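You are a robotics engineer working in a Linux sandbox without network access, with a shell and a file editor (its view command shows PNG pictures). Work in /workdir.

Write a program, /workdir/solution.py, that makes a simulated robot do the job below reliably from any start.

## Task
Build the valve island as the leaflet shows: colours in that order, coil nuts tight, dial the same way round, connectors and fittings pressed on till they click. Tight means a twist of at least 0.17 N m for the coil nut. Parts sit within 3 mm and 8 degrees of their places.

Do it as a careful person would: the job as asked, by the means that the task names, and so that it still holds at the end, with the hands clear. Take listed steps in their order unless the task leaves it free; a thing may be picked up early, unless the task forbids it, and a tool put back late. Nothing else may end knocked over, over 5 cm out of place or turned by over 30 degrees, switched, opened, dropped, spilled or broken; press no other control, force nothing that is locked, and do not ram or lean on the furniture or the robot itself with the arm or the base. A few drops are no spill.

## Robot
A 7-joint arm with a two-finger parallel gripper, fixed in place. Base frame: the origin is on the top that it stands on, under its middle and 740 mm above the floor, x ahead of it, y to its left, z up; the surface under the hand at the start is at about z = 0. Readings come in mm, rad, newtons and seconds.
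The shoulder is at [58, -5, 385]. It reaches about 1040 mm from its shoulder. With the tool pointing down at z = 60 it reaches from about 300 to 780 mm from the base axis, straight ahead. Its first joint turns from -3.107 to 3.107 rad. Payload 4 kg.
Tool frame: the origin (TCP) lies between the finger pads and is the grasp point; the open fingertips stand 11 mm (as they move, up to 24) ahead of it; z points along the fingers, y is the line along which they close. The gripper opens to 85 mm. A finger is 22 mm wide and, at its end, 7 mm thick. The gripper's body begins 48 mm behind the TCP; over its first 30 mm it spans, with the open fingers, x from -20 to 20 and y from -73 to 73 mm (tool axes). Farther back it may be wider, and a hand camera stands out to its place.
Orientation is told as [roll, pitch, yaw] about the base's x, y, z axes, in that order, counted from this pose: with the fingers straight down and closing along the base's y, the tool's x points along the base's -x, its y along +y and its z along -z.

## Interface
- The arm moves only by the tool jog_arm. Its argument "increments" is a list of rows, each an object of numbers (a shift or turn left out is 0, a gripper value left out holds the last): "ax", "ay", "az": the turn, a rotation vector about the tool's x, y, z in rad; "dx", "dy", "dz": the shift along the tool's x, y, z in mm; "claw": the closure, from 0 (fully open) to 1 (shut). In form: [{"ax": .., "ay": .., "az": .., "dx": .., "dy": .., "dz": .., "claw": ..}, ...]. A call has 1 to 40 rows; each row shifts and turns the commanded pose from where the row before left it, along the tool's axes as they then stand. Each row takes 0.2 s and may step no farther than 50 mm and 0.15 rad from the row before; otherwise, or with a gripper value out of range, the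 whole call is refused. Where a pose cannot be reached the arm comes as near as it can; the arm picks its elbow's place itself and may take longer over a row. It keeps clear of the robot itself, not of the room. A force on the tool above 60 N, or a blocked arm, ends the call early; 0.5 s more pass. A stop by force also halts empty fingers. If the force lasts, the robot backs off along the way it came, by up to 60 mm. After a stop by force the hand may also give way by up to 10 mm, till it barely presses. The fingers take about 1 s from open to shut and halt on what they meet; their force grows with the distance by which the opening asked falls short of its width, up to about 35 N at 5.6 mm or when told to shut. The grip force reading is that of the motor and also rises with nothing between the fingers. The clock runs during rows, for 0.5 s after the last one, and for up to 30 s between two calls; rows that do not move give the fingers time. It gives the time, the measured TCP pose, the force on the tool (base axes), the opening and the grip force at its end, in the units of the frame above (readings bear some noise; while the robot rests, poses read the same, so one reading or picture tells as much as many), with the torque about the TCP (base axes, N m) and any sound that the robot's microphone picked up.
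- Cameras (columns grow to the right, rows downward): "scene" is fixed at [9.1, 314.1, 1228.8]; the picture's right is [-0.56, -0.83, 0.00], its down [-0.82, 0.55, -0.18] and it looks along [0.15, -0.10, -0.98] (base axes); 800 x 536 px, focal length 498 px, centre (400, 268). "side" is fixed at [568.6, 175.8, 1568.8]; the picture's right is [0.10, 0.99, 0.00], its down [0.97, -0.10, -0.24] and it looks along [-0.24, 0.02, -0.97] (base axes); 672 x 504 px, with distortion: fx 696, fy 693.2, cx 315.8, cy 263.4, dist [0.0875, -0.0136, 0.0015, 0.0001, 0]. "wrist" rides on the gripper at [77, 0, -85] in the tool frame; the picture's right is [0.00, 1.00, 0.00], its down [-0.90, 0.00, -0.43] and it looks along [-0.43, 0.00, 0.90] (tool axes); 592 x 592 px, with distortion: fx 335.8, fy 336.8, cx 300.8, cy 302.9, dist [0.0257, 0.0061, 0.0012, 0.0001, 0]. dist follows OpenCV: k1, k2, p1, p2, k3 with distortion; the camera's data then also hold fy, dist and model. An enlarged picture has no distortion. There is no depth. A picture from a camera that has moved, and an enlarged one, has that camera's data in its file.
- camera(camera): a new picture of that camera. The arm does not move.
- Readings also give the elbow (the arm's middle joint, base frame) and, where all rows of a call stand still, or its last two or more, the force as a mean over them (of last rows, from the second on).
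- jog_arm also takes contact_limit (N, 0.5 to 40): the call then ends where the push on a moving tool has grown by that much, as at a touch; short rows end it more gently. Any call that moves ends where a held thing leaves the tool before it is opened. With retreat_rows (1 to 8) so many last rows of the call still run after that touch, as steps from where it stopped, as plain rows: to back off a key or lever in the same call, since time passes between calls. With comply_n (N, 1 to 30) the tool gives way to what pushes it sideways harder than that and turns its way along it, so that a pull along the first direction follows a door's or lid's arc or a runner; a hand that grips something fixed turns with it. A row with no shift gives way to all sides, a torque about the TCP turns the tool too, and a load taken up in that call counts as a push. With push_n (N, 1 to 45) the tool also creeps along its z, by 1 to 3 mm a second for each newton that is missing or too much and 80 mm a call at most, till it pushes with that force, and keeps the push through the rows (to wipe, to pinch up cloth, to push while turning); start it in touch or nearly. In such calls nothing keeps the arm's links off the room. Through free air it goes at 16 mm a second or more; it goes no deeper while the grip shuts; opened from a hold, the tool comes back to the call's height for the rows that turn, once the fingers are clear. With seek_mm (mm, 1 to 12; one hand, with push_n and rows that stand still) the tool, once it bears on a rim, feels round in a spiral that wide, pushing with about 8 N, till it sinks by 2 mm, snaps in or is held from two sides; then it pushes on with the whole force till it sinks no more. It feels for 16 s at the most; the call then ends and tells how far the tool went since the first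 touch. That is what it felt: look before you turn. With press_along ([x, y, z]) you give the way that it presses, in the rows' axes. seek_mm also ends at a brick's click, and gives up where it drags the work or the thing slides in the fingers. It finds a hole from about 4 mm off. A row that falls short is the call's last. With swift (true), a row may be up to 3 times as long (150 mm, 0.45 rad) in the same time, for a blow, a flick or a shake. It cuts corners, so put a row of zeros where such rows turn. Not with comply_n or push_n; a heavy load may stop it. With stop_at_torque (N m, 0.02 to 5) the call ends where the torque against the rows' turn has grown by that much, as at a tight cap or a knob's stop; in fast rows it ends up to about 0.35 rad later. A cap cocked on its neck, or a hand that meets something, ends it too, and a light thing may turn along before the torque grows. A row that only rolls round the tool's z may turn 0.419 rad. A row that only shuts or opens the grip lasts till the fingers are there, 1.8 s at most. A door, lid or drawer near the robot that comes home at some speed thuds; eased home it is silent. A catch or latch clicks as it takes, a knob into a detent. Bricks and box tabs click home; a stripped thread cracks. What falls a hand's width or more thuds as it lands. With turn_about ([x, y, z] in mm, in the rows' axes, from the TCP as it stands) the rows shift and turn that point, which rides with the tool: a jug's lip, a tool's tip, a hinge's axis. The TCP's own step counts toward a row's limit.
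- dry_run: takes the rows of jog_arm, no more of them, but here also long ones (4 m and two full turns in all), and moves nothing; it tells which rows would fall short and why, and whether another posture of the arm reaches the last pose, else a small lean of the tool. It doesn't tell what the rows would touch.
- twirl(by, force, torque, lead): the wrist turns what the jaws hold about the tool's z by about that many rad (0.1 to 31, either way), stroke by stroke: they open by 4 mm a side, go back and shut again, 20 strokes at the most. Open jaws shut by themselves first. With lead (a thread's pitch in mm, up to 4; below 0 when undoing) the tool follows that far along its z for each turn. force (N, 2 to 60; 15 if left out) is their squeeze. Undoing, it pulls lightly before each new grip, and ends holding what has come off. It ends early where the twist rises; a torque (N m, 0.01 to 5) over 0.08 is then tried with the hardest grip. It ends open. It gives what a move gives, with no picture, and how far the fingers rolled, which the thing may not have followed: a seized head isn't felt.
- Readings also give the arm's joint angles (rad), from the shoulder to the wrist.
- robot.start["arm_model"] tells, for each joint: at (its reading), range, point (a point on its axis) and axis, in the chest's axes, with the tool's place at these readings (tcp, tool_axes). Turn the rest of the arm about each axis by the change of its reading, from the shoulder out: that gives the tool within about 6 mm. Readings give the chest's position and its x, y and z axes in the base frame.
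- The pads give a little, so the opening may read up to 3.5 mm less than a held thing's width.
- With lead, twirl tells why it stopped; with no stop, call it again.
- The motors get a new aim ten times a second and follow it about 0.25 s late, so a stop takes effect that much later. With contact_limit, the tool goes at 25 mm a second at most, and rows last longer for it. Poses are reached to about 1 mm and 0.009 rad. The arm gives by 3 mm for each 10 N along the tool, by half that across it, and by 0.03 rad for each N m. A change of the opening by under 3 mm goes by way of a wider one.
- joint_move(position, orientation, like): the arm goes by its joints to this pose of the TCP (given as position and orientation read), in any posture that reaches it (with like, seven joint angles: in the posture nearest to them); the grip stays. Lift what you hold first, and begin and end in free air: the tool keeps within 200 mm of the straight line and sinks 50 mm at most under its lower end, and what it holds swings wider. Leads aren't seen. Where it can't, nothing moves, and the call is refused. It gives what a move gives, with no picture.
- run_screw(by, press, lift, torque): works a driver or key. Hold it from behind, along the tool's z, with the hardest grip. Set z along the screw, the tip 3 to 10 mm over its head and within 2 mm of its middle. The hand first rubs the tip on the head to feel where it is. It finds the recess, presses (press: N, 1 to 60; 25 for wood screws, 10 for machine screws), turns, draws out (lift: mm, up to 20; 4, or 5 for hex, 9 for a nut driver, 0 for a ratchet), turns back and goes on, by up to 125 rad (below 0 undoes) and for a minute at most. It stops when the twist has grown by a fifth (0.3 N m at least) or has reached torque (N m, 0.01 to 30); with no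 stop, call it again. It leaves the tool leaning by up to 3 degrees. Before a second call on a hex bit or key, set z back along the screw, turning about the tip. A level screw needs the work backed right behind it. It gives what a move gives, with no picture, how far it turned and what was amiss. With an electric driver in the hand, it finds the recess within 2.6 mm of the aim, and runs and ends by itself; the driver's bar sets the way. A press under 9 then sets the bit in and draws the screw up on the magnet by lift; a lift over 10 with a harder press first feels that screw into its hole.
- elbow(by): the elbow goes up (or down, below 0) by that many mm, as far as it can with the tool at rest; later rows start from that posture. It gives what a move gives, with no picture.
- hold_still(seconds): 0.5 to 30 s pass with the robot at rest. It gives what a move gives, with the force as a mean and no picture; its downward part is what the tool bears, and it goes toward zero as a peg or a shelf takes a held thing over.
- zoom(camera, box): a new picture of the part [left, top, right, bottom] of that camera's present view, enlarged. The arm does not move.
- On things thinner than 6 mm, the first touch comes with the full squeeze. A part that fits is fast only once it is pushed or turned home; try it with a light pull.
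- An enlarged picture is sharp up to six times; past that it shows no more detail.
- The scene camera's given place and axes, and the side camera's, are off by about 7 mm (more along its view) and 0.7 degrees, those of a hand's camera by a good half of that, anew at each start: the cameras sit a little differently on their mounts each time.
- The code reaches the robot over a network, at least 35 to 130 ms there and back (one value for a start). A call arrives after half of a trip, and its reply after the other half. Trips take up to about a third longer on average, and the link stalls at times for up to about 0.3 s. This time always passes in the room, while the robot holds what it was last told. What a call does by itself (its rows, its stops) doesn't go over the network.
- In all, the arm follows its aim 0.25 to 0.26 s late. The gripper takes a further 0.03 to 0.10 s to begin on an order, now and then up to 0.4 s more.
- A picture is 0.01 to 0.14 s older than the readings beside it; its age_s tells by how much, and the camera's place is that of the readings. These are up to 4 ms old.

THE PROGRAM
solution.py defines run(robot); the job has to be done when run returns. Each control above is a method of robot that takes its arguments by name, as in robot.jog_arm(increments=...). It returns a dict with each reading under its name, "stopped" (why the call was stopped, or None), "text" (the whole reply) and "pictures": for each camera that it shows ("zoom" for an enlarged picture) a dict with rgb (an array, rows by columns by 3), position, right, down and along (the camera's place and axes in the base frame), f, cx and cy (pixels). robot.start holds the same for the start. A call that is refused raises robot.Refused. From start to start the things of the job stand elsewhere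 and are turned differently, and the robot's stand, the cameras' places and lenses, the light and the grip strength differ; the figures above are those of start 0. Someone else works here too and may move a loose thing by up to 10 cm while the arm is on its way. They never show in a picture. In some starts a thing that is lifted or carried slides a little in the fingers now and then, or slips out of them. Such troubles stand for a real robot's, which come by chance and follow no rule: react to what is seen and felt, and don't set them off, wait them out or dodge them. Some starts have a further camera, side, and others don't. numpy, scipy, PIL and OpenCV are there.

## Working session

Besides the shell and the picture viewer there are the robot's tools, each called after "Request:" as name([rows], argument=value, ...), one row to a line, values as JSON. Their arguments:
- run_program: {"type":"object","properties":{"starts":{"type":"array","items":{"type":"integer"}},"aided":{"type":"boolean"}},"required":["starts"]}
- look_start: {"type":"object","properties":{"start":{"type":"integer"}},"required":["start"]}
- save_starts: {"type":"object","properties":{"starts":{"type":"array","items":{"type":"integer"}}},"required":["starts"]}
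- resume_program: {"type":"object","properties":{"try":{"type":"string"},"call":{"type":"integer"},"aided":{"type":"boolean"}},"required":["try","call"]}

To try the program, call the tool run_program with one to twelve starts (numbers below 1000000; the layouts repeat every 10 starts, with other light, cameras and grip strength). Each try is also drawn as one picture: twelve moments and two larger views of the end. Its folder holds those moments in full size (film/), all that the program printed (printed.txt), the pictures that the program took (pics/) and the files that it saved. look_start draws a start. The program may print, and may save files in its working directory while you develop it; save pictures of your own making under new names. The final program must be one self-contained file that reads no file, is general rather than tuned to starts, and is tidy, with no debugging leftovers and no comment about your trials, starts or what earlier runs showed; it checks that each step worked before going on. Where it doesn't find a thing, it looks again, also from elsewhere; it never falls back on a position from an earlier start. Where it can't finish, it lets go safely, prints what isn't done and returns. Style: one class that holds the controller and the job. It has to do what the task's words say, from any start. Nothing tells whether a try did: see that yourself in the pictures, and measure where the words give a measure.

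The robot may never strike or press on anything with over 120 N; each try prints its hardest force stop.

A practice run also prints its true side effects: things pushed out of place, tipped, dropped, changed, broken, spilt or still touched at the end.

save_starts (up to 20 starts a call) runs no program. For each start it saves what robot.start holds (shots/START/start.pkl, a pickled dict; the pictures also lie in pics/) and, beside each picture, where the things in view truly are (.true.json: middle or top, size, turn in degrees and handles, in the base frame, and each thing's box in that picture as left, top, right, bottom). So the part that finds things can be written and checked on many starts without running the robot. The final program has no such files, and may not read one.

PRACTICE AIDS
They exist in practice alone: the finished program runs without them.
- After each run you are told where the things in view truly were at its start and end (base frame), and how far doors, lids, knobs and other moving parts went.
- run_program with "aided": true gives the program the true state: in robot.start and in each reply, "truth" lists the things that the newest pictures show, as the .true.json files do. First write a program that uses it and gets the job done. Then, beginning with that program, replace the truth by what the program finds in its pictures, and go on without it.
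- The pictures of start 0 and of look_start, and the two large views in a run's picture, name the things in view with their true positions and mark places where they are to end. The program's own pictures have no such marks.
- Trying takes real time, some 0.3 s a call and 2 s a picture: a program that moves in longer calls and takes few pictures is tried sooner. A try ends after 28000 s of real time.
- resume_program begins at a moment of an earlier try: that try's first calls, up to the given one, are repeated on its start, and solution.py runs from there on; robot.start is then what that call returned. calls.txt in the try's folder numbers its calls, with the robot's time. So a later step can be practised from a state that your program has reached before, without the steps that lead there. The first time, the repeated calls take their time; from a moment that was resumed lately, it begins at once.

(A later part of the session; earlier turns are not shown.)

View /workdir/runs/027_start60/film.png

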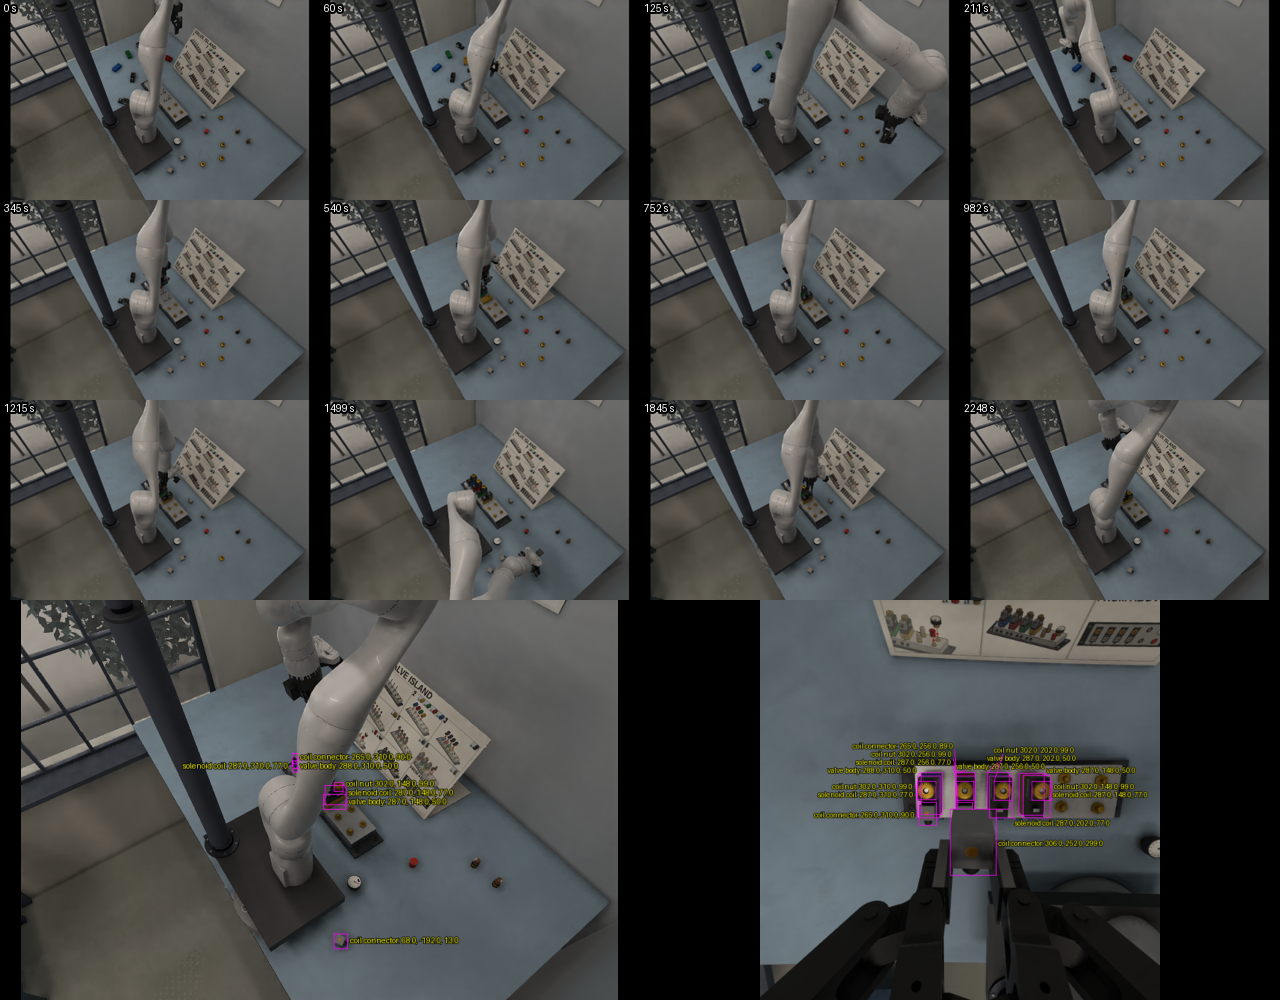

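```bash
cd /workdir; wc -l dev/p?.py; ls dev runs | head -120
```

```text
  426 dev/p1.py
  375 dev/p2.py
  351 dev/p3.py
  404 dev/p4.py
 1556 total
dev:
ba.py
ba2.py
ba3.py
base0.py
base1.py
cal0.pkl
cal0.py
chroma.py
core.py
e1.py
e2.py
e3.py
e4.py
e5.py
e6.py
feat.py
full.py
grip.py
harness.py
k0.py
kin.py
leaflets.pkl
lg.sh
mk.sh
mock.py
mont.py
off.py
ortho.py
p1.py
p1_018.py
p1_024.py
p1_026.py
p2.py
p2_018.py
p2_023.py
p2_024.py
p2_026.py
p3.py
p3_018.py
p3_023.py
p3_024.py
p3_026.py
p3_old.py
p4.py
p4_018.py
p4_023.py
p4_024.py
p4_026.py
pfit.py
replay.py
resume.py
sol_017.py
stand.py
tcal.py
tfall.py
tlie.py
tloc.py
tort.py
tplan.py
tri.py
truth.py
v.py

runs:
002_start2
003_start0
004_start0
005_start0
006_start0
007_start0
008_start2
009_start20
009_start21
009_start22
009_start23
009_start24
009_start25
009_start26
009_start27
009_start28
009_start29
010_start0
011_start0
012_start0
013_start0
014_start0
015_start0
016_start30
016_start31
016_start32
016_start33
016_start34
016_start35
016_start36
016_start37
016_start38
016_start39
017_start0
018_start40
018_start41
018_start42
018_start43
018_start44
018_start45
018_start46
018_start47
018_start48
018_start49
019_start43
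020_start43
021_start43
022_start40
023_start41
023_start43
023_start44
023_start45
023_start46
023_start47
023_start48
```

```bash
cd /workdir; cat dev/p1.py
```

```text
"""Builds the valve island that the leaflet shows, guided by the wrist camera and by touch.

Lengths are in mm, angles in rad, poses are 4 x 4 matrices. A part's frame has its origin at the
foot of the hole or socket it is mounted by, z up and x toward the back of the island.
"""
from functools import lru_cache
from itertools import chain, islice, permutations, product
from types import SimpleNamespace as Rec

import cv2
import numpy as np
from numpy import pi
from numpy.linalg import inv, norm
from scipy.optimize import least_squares
from scipy.spatial.transform import Rotation


# ---------------------------------------------------------------- geometry

def shift(x=0.0, y=0.0, z=0.0):
    pose = np.eye(4)
    pose[:3, 3] = x, y, z
    return pose


def turn(x=0.0, y=0.0, z=0.0):
    pose = np.eye(4)
    pose[:3, :3] = cv2.Rodrigues(np.array([x, y, z], float))[0]
    return pose


def frame(x_axis, y_axis, z_axis, origin):
    return np.vstack([np.column_stack([x_axis, y_axis, z_axis, origin]), [0, 0, 0, 1]])


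def flat(x, y, yaw, z=0.0):
    return shift(x, y, z) @ turn(z=yaw)


def nudge(step):
    return shift(*step[:3]) @ turn(*step[3:])


def carry(pose, points):
    return np.asarray(points, float) @ pose[:3, :3].T + pose[:3, 3]


def rotvec(pose):
    return Rotation.from_matrix(pose[:3, :3]).as_rotvec()


def yaw_of(pose):
    return np.arctan2(pose[1, 0], pose[0, 0])


def tilt_of(pose):
    return np.arccos(np.clip(pose[2, 2], -1, 1))


def apart(a, b):
    """Distance and angle between two poses."""
    return norm(a[:3, 3] - b[:3, 3]), norm(rotvec(inv(a) @ b))


def wrap(angle):
    return (angle + pi) % (2 * pi) - pi


def box(x, y, z, pose=np.eye(4)):
    """A box given by its extents along the axes of a pose."""
    low, high = np.sort([x, y, z], axis=1).T
    middle = pose @ shift(*(low + high) / 2)
    half = (high - low) / 2
    corners = carry(middle, half * np.array(list(product((-1, 1), repeat=3))))
    return Rec(round=False, frame=middle, back=inv(middle), half=half, corners=corners)


def drum(radius, z, top_radius=None, pose=np.eye(4)):
    """A cylinder or blunt cone round the z axis of a pose."""
    radii = np.array([radius, top_radius or radius], float)
    solid = box((-radii.max(), radii.max()), (-radii.max(), radii.max()), z, pose)
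    solid.round, solid.radii = True, radii
    solid.corners = np.vstack([circle(r, h, pose, 20)[0] for r, h in zip(radii, z)])
    return solid


def moved(solid, pose):
    middle = pose @ solid.frame
    return Rec(**{**vars(solid), "frame": middle, "back": inv(middle), "corners": carry(pose, solid.corners)})


def distance(solid, points):
    """Signed distance of points from a solid."""
    local = carry(solid.back, points)
    over = np.abs(local) - solid.half
    if solid.round:
        radius = np.interp(local[..., 2], [-solid.half[2], solid.half[2]], solid.radii)
        over = np.stack([np.hypot(local[..., 0], local[..., 1]) - radius, over[..., 2]], -1)
    return norm(np.maximum(over, 0), axis=-1) + np.minimum(over.max(-1), 0)


def skin(solid, spacing):
    """Points spread over a solid's surface."""
    axes = [np.linspace(-h, h, int(2 * h / spacing) + 2) for h in solid.half]
    grid = np.stack(np.meshgrid(*axes), -1).reshape(-1, 3)
    grid = grid[np.isclose(np.abs(grid), solid.half).any(1)]
    if solid.round:
        grid[:, :2] /= np.maximum(norm(grid[:, :2], axis=1, keepdims=True) / solid.half[0], 1)
    return carry(solid.frame, grid)


def hides(solid, points, eye):
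    """Which points lie behind a solid as seen from the eye."""
    normals, limits = np.vstack([np.eye(3), -np.eye(3)]), np.tile(solid.half, 2)
    if solid.round:
        angles = np.arange(32) * pi / 16
        slope = (solid.radii[0] - solid.radii[1]) / (2 * solid.half[2])
        normals = np.vstack([normals, np.c_[np.cos(angles), np.sin(angles), np.full(32, slope)]])
        limits = np.r_[limits, np.full(32, solid.radii.mean())]
    start = carry(solid.back, points)
    room = limits - 0.15 - start @ normals.T
    rate = (carry(solid.back, eye) - start) @ normals.T
    cut = room / np.where(np.abs(rate) < 1e-9, 1e-9, rate)
    enter = np.where(rate < -1e-9, cut, 0).max(1)
    return enter < np.where(rate >= -1e-9, cut, 1).min(1)


def circle(radius, z, pose=np.eye(4), count=None):
    """Points and tangents along a circle."""
    angles = np.linspace(0, 2 * pi, count or max(20, int(4 * radius)), endpoint=False)
    cos, sin, one = np.cos(angles), np.sin(angles), np.ones_like(angles)
    return carry(pose, np.c_[radius * cos, radius * sin, z * one]), np.c_[-sin, cos, 0 * one] @ pose[:3, :3].T


def segment(a, b, spacing=1.6):
    """Points and tangents along a straight edge."""
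    a, b = np.array(a, float), np.array(b, float)
    count = max(3, int(norm(b - a) / spacing))
    steps = (np.arange(count)[:, None] + 1) / (count + 1)
    return a + steps * (b - a), np.tile((b - a) / norm(b - a), (count, 1))


def edges_of(solid, eye):
    """A solid's edges and, if it is round, its outline as seen from the eye."""
    if not solid.round:
        return [segment(solid.corners[i], solid.corners[i | bit])
                for i in range(8) for bit in (1, 2, 4) if not i & bit]
    heights = -solid.half[2], solid.half[2]
    found = [circle(r, h, solid.frame) for r, h in zip(solid.radii, heights)]
    x, y, z = carry(solid.back, eye)
    radius = solid.radii.mean() + (solid.radii[1] - solid.radii[0]) * z / (2 * solid.half[2])
    if np.hypot(x, y) > 1.3 * abs(radius):
        for side in (-1, 1):
            angle = np.arctan2(y, x) + side * np.arccos(radius / np.hypot(x, y))
            ends = [(r * np.cos(angle), r * np.sin(angle), h) for r, h in zip(solid.radii, heights)]
            found.append(segment(*carry(solid.frame, ends)))
    return found


# ---------------------------------------------------------------- the robot

DOWN = turn(y=pi)                       # fingers down, closing along y
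SHOULDER = np.array([60.0, 0.0, 385.0])
HAND_LENGTH, UPPER_ARM, FOREARM, LINK_RADIUS = 309.5, 420.8, 314.3, 50.0
WRIST_REACH = 243.0, 725.0              # least and greatest distance of the wrist from the shoulder
FULLY_OPEN = 85.0
MAST = [drum(30, (100, 900), pose=shift(-58, 175)), box((-75, 38), (122, 230), (772, 890))]
STAND = MAST + [box((-90, 122), (-131, 218), (68, 101)), drum(120, (0, 14)), drum(52, (100, 430), pose=shift(60))]


def fingertip(gap):
    """How far the fingertips stand ahead of the TCP at an opening."""
    return np.interp(gap, [0, 17, 25, 35, 43, 54, 65, 75, 85],
                     [24.0, 24.2, 23.9, 23.2, 22.2, 20.4, 17.9, 14.8, 10.9])


def fingers(gap):
    """Boxes round both fingers and the palm, in the tool frame."""
    tip, inner, elbow = fingertip(gap), gap / 2, 63 + 0.15 * gap
    pieces = [(11, inner, inner + 7.3, tip - 38, tip), (8, inner + 7, inner + 14, tip - 46, tip - 6.5),
              (19.5, inner - 1, inner + 15, tip - 58, tip - 39), (14, inner + 14, inner + 34, tip - 58, tip - 46),
              (19.5, inner - 4, (inner + 40 + elbow) / 2, tip - 72, tip - 58),
              (19.5, 0.3 * inner, elbow, -84, tip - 72)]
    return [box((-wide, wide), (side * y0, side * y1), (z0, z1))
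            for side in (-1, 1) for wide, y0, y1, z0, z1 in pieces] + [box((-20, 20), (-25, 25), (-75, -48))]


HAND_BODY = [box((-20, 20), (-72, 72), (-100, -84)), drum(43, (-145, -98)), box((-55, -30), (-13, 13), (-125, -85)),
             box((58, 99), (-14, 14), (-120, -83)), box((0, 78), (-46, 46), (-190, -135)), drum(48, (-350, -145))]


@lru_cache(None)
def hand_points(gap, fine=True):
    """Points over the whole hand at an opening, in the tool frame."""
    spacing = 4 if fine else 14
    return np.vstack([skin(solid, spacing) for solid in fingers(gap)]
                     + [skin(solid, spacing + norm(solid.half) / 7) for solid in HAND_BODY])


def clearance(points, solids, enough=30):
    """The least distance of points from solids, up to what is enough."""
    low, high = points.min(0), points.max(0)
    for solid in solids:
        own_low, own_high = solid.corners.min(0) - max(enough, 0), solid.corners.max(0) + max(enough, 0)
        if (own_low < high).all() and (own_high > low).all():
            near = points[((points > own_low) & (points < own_high)).all(1)]
            enough = min(enough, distance(solid, near).min(initial=enough))
    return enough


def straight(start, goal, step):
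    """Tool poses in small steps along a straight line."""
    count = int(max(np.divide(apart(start, goal), (step, 0.13)))) + 1
    way, spin = goal[:3, 3] - start[:3, 3], rotvec(inv(start) @ goal)
    return [shift(*way * part) @ start @ turn(*spin * part) for part in np.arange(1, count + 1) / count]


def over_table(bearing, radius, height=350.0):
    """A tool pose with the fingers down and the camera on the far side of the hand."""
    return shift(*SHOULDER[:2]) @ turn(z=bearing) @ flat(radius, 0, pi, height) @ DOWN


def arm_of(start):
    """The arm's joints and its tool, in the base frame."""
    model, chest = start["arm_model"], frame(*start["chest axes"], start["chest position"])
    axes = np.array(model["axis"]) @ chest[:3, :3].T
    return Rec(at=np.array(model["at"]), range=np.array(model["range"]), points=carry(chest, model["point"]),
               axes=axes / norm(axes, axis=1, keepdims=True), tool=chest @ frame(*model["tool_axes"], model["tcp"]))


def tool_at(arm, joints):
    """The tool's pose at joint angles, and how it moves with each of them."""
    links, axes, points = np.eye(4), [], []
    for axis, point, angle in zip(arm.axes, arm.points, joints - arm.at):
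        axes.append(links[:3, :3] @ axis)
        points.append(carry(links, point))
        link = turn(*axis * angle)
        link[:3, 3] = point - link[:3, :3] @ point
        links = links @ link
    tool = links @ arm.tool
    return tool, np.c_[np.cross(axes, tool[:3, 3] - points), axes].T


def upright_posture(pose):
    """Rough joint angles for a tool pose with the elbow straight up, or None if the wrist cannot be there."""
    x, y, z = pose[:3, 3] - HAND_LENGTH * pose[:3, 2] - SHOULDER
    span, bearing = np.sqrt(x * x + y * y + z * z), np.arctan2(y, x)
    if not WRIST_REACH[0] < span < WRIST_REACH[1] or abs(bearing) > 2.3:
        return None
    elbow = np.arccos((span ** 2 - UPPER_ARM ** 2 - FOREARM ** 2) / (2 * UPPER_ARM * FOREARM))
    shoulder = np.arccos(z / span) - np.arcsin(FOREARM * np.sin(elbow) / span)
    local = turn(z=-bearing) @ pose
    pitch = pi - np.arctan2(local[0, 2], -local[2, 2])
    twist = np.arctan2(local[1, 0] + local[0, 1], local[0, 0] - local[1, 1])
    return np.array([bearing, shoulder, 0, elbow, 0, pitch - shoulder - elbow, twist])


def clear_of_mast(joints, pose, margin=20):
    """Whether the upper arm and the forearm keep a margin from the robot's mast."""
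    bearing, lean = joints[:2]
    elbow = SHOULDER + UPPER_ARM * np.array([np.sin(lean) * np.cos(bearing), np.sin(lean) * np.sin(bearing), np.cos(lean)])
    links = np.vstack([np.linspace(elbow, end, 16) for end in (SHOULDER, pose[:3, 3] - HAND_LENGTH * pose[:3, 2])])
    return all(distance(solid, links).min() > LINK_RADIUS + margin for solid in MAST)


def solve_joints(arm, pose, wanted, stiffness):
    """The joint angles that reach a tool pose and lie nearest to the wanted ones, or None."""
    joints, weights, pull = wanted.copy(), np.array([1, 1, 1, 300, 300, 300]), np.diag(stiffness)
    for _ in range(25):
        tool, slopes = tool_at(arm, joints)
        miss = np.r_[pose[:3, 3] - tool[:3, 3], rotvec(pose @ inv(tool))] * weights
        step = np.linalg.lstsq(np.vstack([slopes * weights[:, None], pull, 0.7 * np.eye(7)]),
                               np.r_[miss, pull @ (wanted - joints), np.zeros(7)], rcond=None)[0]
        joints += step * min(1, 0.3 / (np.abs(step).max() + 1e-9))
        if np.abs(step).max() < 2e-3 and norm(miss) < 1:
            break
    return joints if norm(miss) < 1 else None


def posture_for(arm, pose, near=None):
    """Joint angles for a tool pose, near the given ones or with the elbow up and swung aside as needed; or None."""
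    upright = upright_posture(pose)
    if upright is None or upright[1] < 0.08:
        return None
    wanted = upright if near is None else near
    needed = [0.3, 0.2, 1.9, 0.002, 1.2, 0.05, 0.08] if near is None else 0
    for swing in (0, 0.3, 0.6, 0.9):
        stiffness = [2 if swing else 0.6, 0.2, 1.2, 0.2, 1, 0.2, 0.4 + 4 * max(abs(wanted[6]) - 2.2, 0)]
        joints = solve_joints(arm, pose, wanted - swing * np.array([1, 0, 1, 0, 0, 0, 0]), stiffness)
        if joints is None:
            break
        if (np.minimum(joints - arm.range[:, 0], arm.range[:, 1] - joints) > needed).all() and clear_of_mast(joints, pose, 32):
            return joints
    return None


# ---------------------------------------------------------------- the parts and the island

def outline(x, y, z, pose=np.eye(4)):
    """The edges of a printed rectangle."""
    corners = carry(pose, [(x[0], y[0], z), (x[1], y[0], z), (x[1], y[1], z), (x[0], y[1], z)])
    return [segment(a, b, 0.8) for a, b in zip(corners, np.roll(corners, 1, 0))]


def resting(part, pose):
    """A part's pose, turned as given, when it lies on the table with its middle over the origin."""
    return shift(*-carry(pose, part.middle)[:2], -carry(pose, part.points)[:, 2].min()) @ pose


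FORWARD = turn(y=-pi / 2)               # z toward the front of the island
ENDWAYS, ANY_WAY = (pi, 0.0), tuple(np.arange(24) * pi / 12)
ON_LEFT, ON_RIGHT, ON_BACK, ON_HEAD = turn(x=-pi / 2), turn(x=pi / 2), turn(y=pi / 2), turn(y=pi)
LENGTHWISE, HEIGHTWISE = turn(z=pi / 2), turn(x=pi / 2)

# solids, marks: what the camera sees of it; rests: how else it may lie after a fall.
# To mount it: width between the fingers; tips: x and z of the fingertips; grips: the ways round it can be
# held; alike: turns that leave it the same; entry: how far over its seat it meets the stud, plug or nipple;
# lean: how far the hand may lean on it.
# To move it: pinches, each a frame with y along the closing fingers and a width; spins: turns that leave them the same.
PARTS = {
    "body": Rec(
        solids=[box((-46.9, 18.8), (-14.85, 14.85), (0, 24)), drum(4.5, (47, 49.2), pose=shift(z=12.2) @ FORWARD)],
        marks=[circle(r, z, shift(x), round(9 * r)) for r, x in ((4.5, 0), (3.5, -32)) for z in (0, 24)],
        rests=[ON_LEFT, ON_BACK], width=30, tips=[(-22, 10), (-28, 10), (-33, 10)], grips=ENDWAYS, alike=(0,), entry=63, lean=0.33,
        pinches=[(shift(-15.2, 0, 12.2) @ LENGTHWISE, 68), *[(shift(x, 0, 12) @ axes, width) for x in (-14, 5, -33)
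                                                             for axes, width in ((np.eye(4), 30), (HEIGHTWISE, 24))]],
        spins=(0,)),
    "coil": Rec(
        solids=[box((-17, 16.9), (-13.8, 13.8), (0, 29.9)), box((-47, -17), (-13.7, 13.7), (0, 13.7)),
                box((-35.7, -30.5), (-5, 5), (13.7, 22.6))],
        marks=[circle(4.4, z, count=40) for z in (0, 29.9)],
        rests=[ON_LEFT, ON_RIGHT, ON_BACK, turn(y=-2.77), ON_HEAD],
        width=28, tips=[(-5, 10), (-2, 16)], grips=ENDWAYS, alike=(0,), entry=39, lean=0.33,
        pinches=[(shift(-4, 0, 14), 28), (shift(-30, 0, 8), 28), (shift(-15, 0, 9) @ LENGTHWISE, 64), (shift(-4, 0, 15) @ HEIGHTWISE, 30)],
        spins=(0,)),
    "nut": Rec(
        solids=[drum(11.45, (0, 14))], marks=[circle(4.3, z, count=40) for z in (0, 14)], rests=[ON_BACK, ON_HEAD],
        width=23.5, tips=[(0, 2.5), (0, 5)], grips=(pi,), alike=ANY_WAY, entry=9, lean=0.035,
        pinches=[(shift(z=7), 23.5), (shift(z=7) @ HEIGHTWISE, 14)], spins=ANY_WAY),
    "connector": Rec(
        solids=[box((-10.9, 10.9), (-10.9, 10.9), (0, 26)), drum(5.9, (10.9, 19), 4.3, shift(z=17) @ FORWARD)],
        marks=[circle(3.4, 26)], rests=[turn(y=-1.0), ON_LEFT, ON_RIGHT, ON_BACK, ON_HEAD],
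        width=22, tips=[(0, 7), (0, 12)], grips=ENDWAYS, alike=(0,), entry=9, lean=0.33,
        pinches=[(shift(z=13), 22), (shift(-4, 0, 17) @ LENGTHWISE, 30), (shift(z=13) @ HEIGHTWISE, 26)], spins=(0,)),
    "silencer": Rec(
        solids=[drum(9.4, (0, 12.2)), drum(9.1, (12.2, 32.3), 7.6)], marks=[], rests=[turn(y=1.66), ON_HEAD],
        width=19, tips=[(0, 3), (0, 7)], grips=(pi,), alike=ANY_WAY, entry=10, lean=0.33,
        pinches=[(shift(z=13), 19), (shift(z=16) @ HEIGHTWISE, 32)], spins=ANY_WAY),
    "cap": Rec(
        solids=[drum(9.9, (0, 20)), drum(11.3, (20, 23.6))], marks=[], rests=[turn(y=1.5), ON_HEAD],
        width=22.5, tips=[(0, 8), (0, 13)], grips=(pi,), alike=ANY_WAY, entry=10, lean=0.33,
        pinches=[(shift(z=13), 21.5), (shift(z=12) @ HEIGHTWISE, 24)], spins=ANY_WAY),
    "gauge": Rec(
        solids=[drum(10.6, (0, 13.9)), drum(18.9, (13.9, 29.4))],
        marks=[circle(17.1, 29.4), *outline((-13.6, -9.6), (-4, 4), 29.4), *outline((2, 12.4), (-0.6, 0.6), 29.4, turn(z=0.75 * pi))],
        rests=[turn(y=1.03), ON_BACK, ON_HEAD], width=38, tips=[(0, 13), (0, 17)], grips=ANY_WAY, alike=(0,), entry=10, lean=0.33,
        pinches=[(shift(z=21), 38), (shift(z=14.7) @ HEIGHTWISE, 29)], spins=ANY_WAY),
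}
for _part in PARTS.values():
    _part.points = np.vstack([skin(solid, 5) for solid in _part.solids] + [solid.corners for solid in _part.solids])
    _part.middle = (_part.points.min(0) + _part.points.max(0)) / 2
    _part.radius = norm(_part.points - _part.middle, axis=1).max()
    _part.rests = [resting(_part, pose) for pose in [np.eye(4), *_part.rests]]

# The island's frame lies on the table, under the stud of station 1.
DECK, STUD_TOP, SHOULDER_TOP = 38.0, 101.0, 41.6
STATIONS = [0.0, -54.0, -108.0, -162.0]
STACK = [("coil", 0, 24), ("nut", 0, 54), ("connector", -33, 38)]       # on each body: kind, x, height over the deck
PORTS = np.array([(x, y, DECK + 0.3) for y in STATIONS for x in (15, -17)])
NIPPLES = np.array([(x, y, SHOULDER_TOP) for x, y in ((10, -218), (-38, -218), (-40, -278), (6, -278))])
MANIFOLD = [box((-66, 38), (-346, 62), (0, 9)), box((-59, 31), (-310, 30), (0, DECK)), box((-70, -59), (-182, 20), (10, 30))]
MANIFOLD += [drum(4, (DECK, STUD_TOP), pose=shift(y=y)) for y in STATIONS]
MANIFOLD += [drum(3, (DECK, 68), pose=shift(-32, y)) for y in STATIONS]
MANIFOLD += [drum(radius, (DECK, top), pose=shift(x, y)) for x, y, _ in NIPPLES for radius, top in ((10.5, SHOULDER_TOP), (5, 52))]


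# The leaflet's frame lies on the table under the middle of its foot. On its page, x runs right and y up.
PAGE = turn(z=-pi / 2) @ turn(x=pi / 3)
LEAFLET = Rec(solids=[box((-212.5, 212.5), (0, 301), (-3, 0), PAGE)], marks=[])
LEAFLET_ROOM = [box((-217, 217), (-3, 305), (-12, 3), PAGE), box((-217, 217), (0, 240), (-135, 0), PAGE)]
DRAWN_BODIES = np.array([(-40 + 15 * station, 56.3 - 3.1 * station, 0) for station in range(4)])
DRAWN_NIPPLES = np.array([(92.5 - 0.3085 * y, 50.5 + 0.3085 * x, 0) for x, y, _ in NIPPLES])


def hold_of(part, tip, way, lean):
    """The tool's pose in a part's frame, leaning about the line along which the fingers close."""
    return shift(tip[0], 0, tip[1]) @ turn(z=way) @ turn(y=lean) @ DOWN @ shift(z=-fingertip(part.width))


def holds_for_moving(part, pose, rest):
    """The ways to take a part from a pose and set it down as in a rest, the surest first: hold, width and rest."""
    options = []
    for (pinch, width), spin, way in product(part.pinches, part.spins, ENDWAYS):
        axes, ends = turn(z=spin) @ pinch, (pose, rest @ turn(z=-spin))
        slopes = [abs((end @ axes)[2, 1]) for end in ends]
        for pitch in np.arange(64) * pi / 32 if slopes[0] < 0.55 and slopes[1] < 0.1 else ():
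            aim = axes @ turn(y=pitch) @ turn(z=way)
            lean = max(tilt_of(end @ aim @ DOWN) for end in ends)
            for depth, aside in product((7, 4, 1, -2), (0, -3, 3)) if lean < 1.1 else ():
                hold = aim @ shift(aside, 0, depth - fingertip(width))
                if min(carry(end @ hold, hand_points(round(width), False))[:, 2].min() for end in ends) > 2:
                    off_middle = norm(pinch[:3, 3] - part.middle)
                    options.append((lean + 2 * sum(slopes) + 0.005 * width + 0.02 * off_middle - 0.04 * depth, hold, width, ends[1]))
                    break
    yield from (option[1:] for option in sorted(options, key=lambda option: option[0]))


def holds_askew(part, pose):
    """Holds that meet a part's faces at a slant or by their edge. They serve to pull it out of a corner as it lies."""
    options, rest = [], resting(part, pose)
    for (pinch, width), spin, about_x, about_z in product(part.pinches, part.spins[::2], *[(0, -0.25, 0.25, -0.45, 0.45)] * 2):
        axes, skew = turn(z=spin) @ pinch @ turn(x=about_x, z=about_z), np.hypot(about_x, about_z)
        if skew > 0.5 or abs((pose @ axes)[2, 1]) > 0.55 or (about_z and len(part.spins) > 1):
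            continue
        for pitch, way in product(np.arange(32) * pi / 16, ENDWAYS):
            aim = axes @ turn(y=pitch) @ turn(z=way)
            lean = tilt_of(pose @ aim @ DOWN)
            for depth, aside in product((5, -1), (0, -7, 7)) if lean < 1.1 else ():
                cost = 0.5 * lean + 2 * skew + 0.005 * width + 0.05 * abs(aside) - 0.05 * depth
                options.append((cost, aim @ shift(aside, 0, depth - fingertip(width)), width + 9 * skew, rest))
    yield from (option[1:] for option in sorted(options, key=lambda option: option[0]))


def title(name):
    kind, colour = name
    return f"{colour} {kind}" if colour else kind
```

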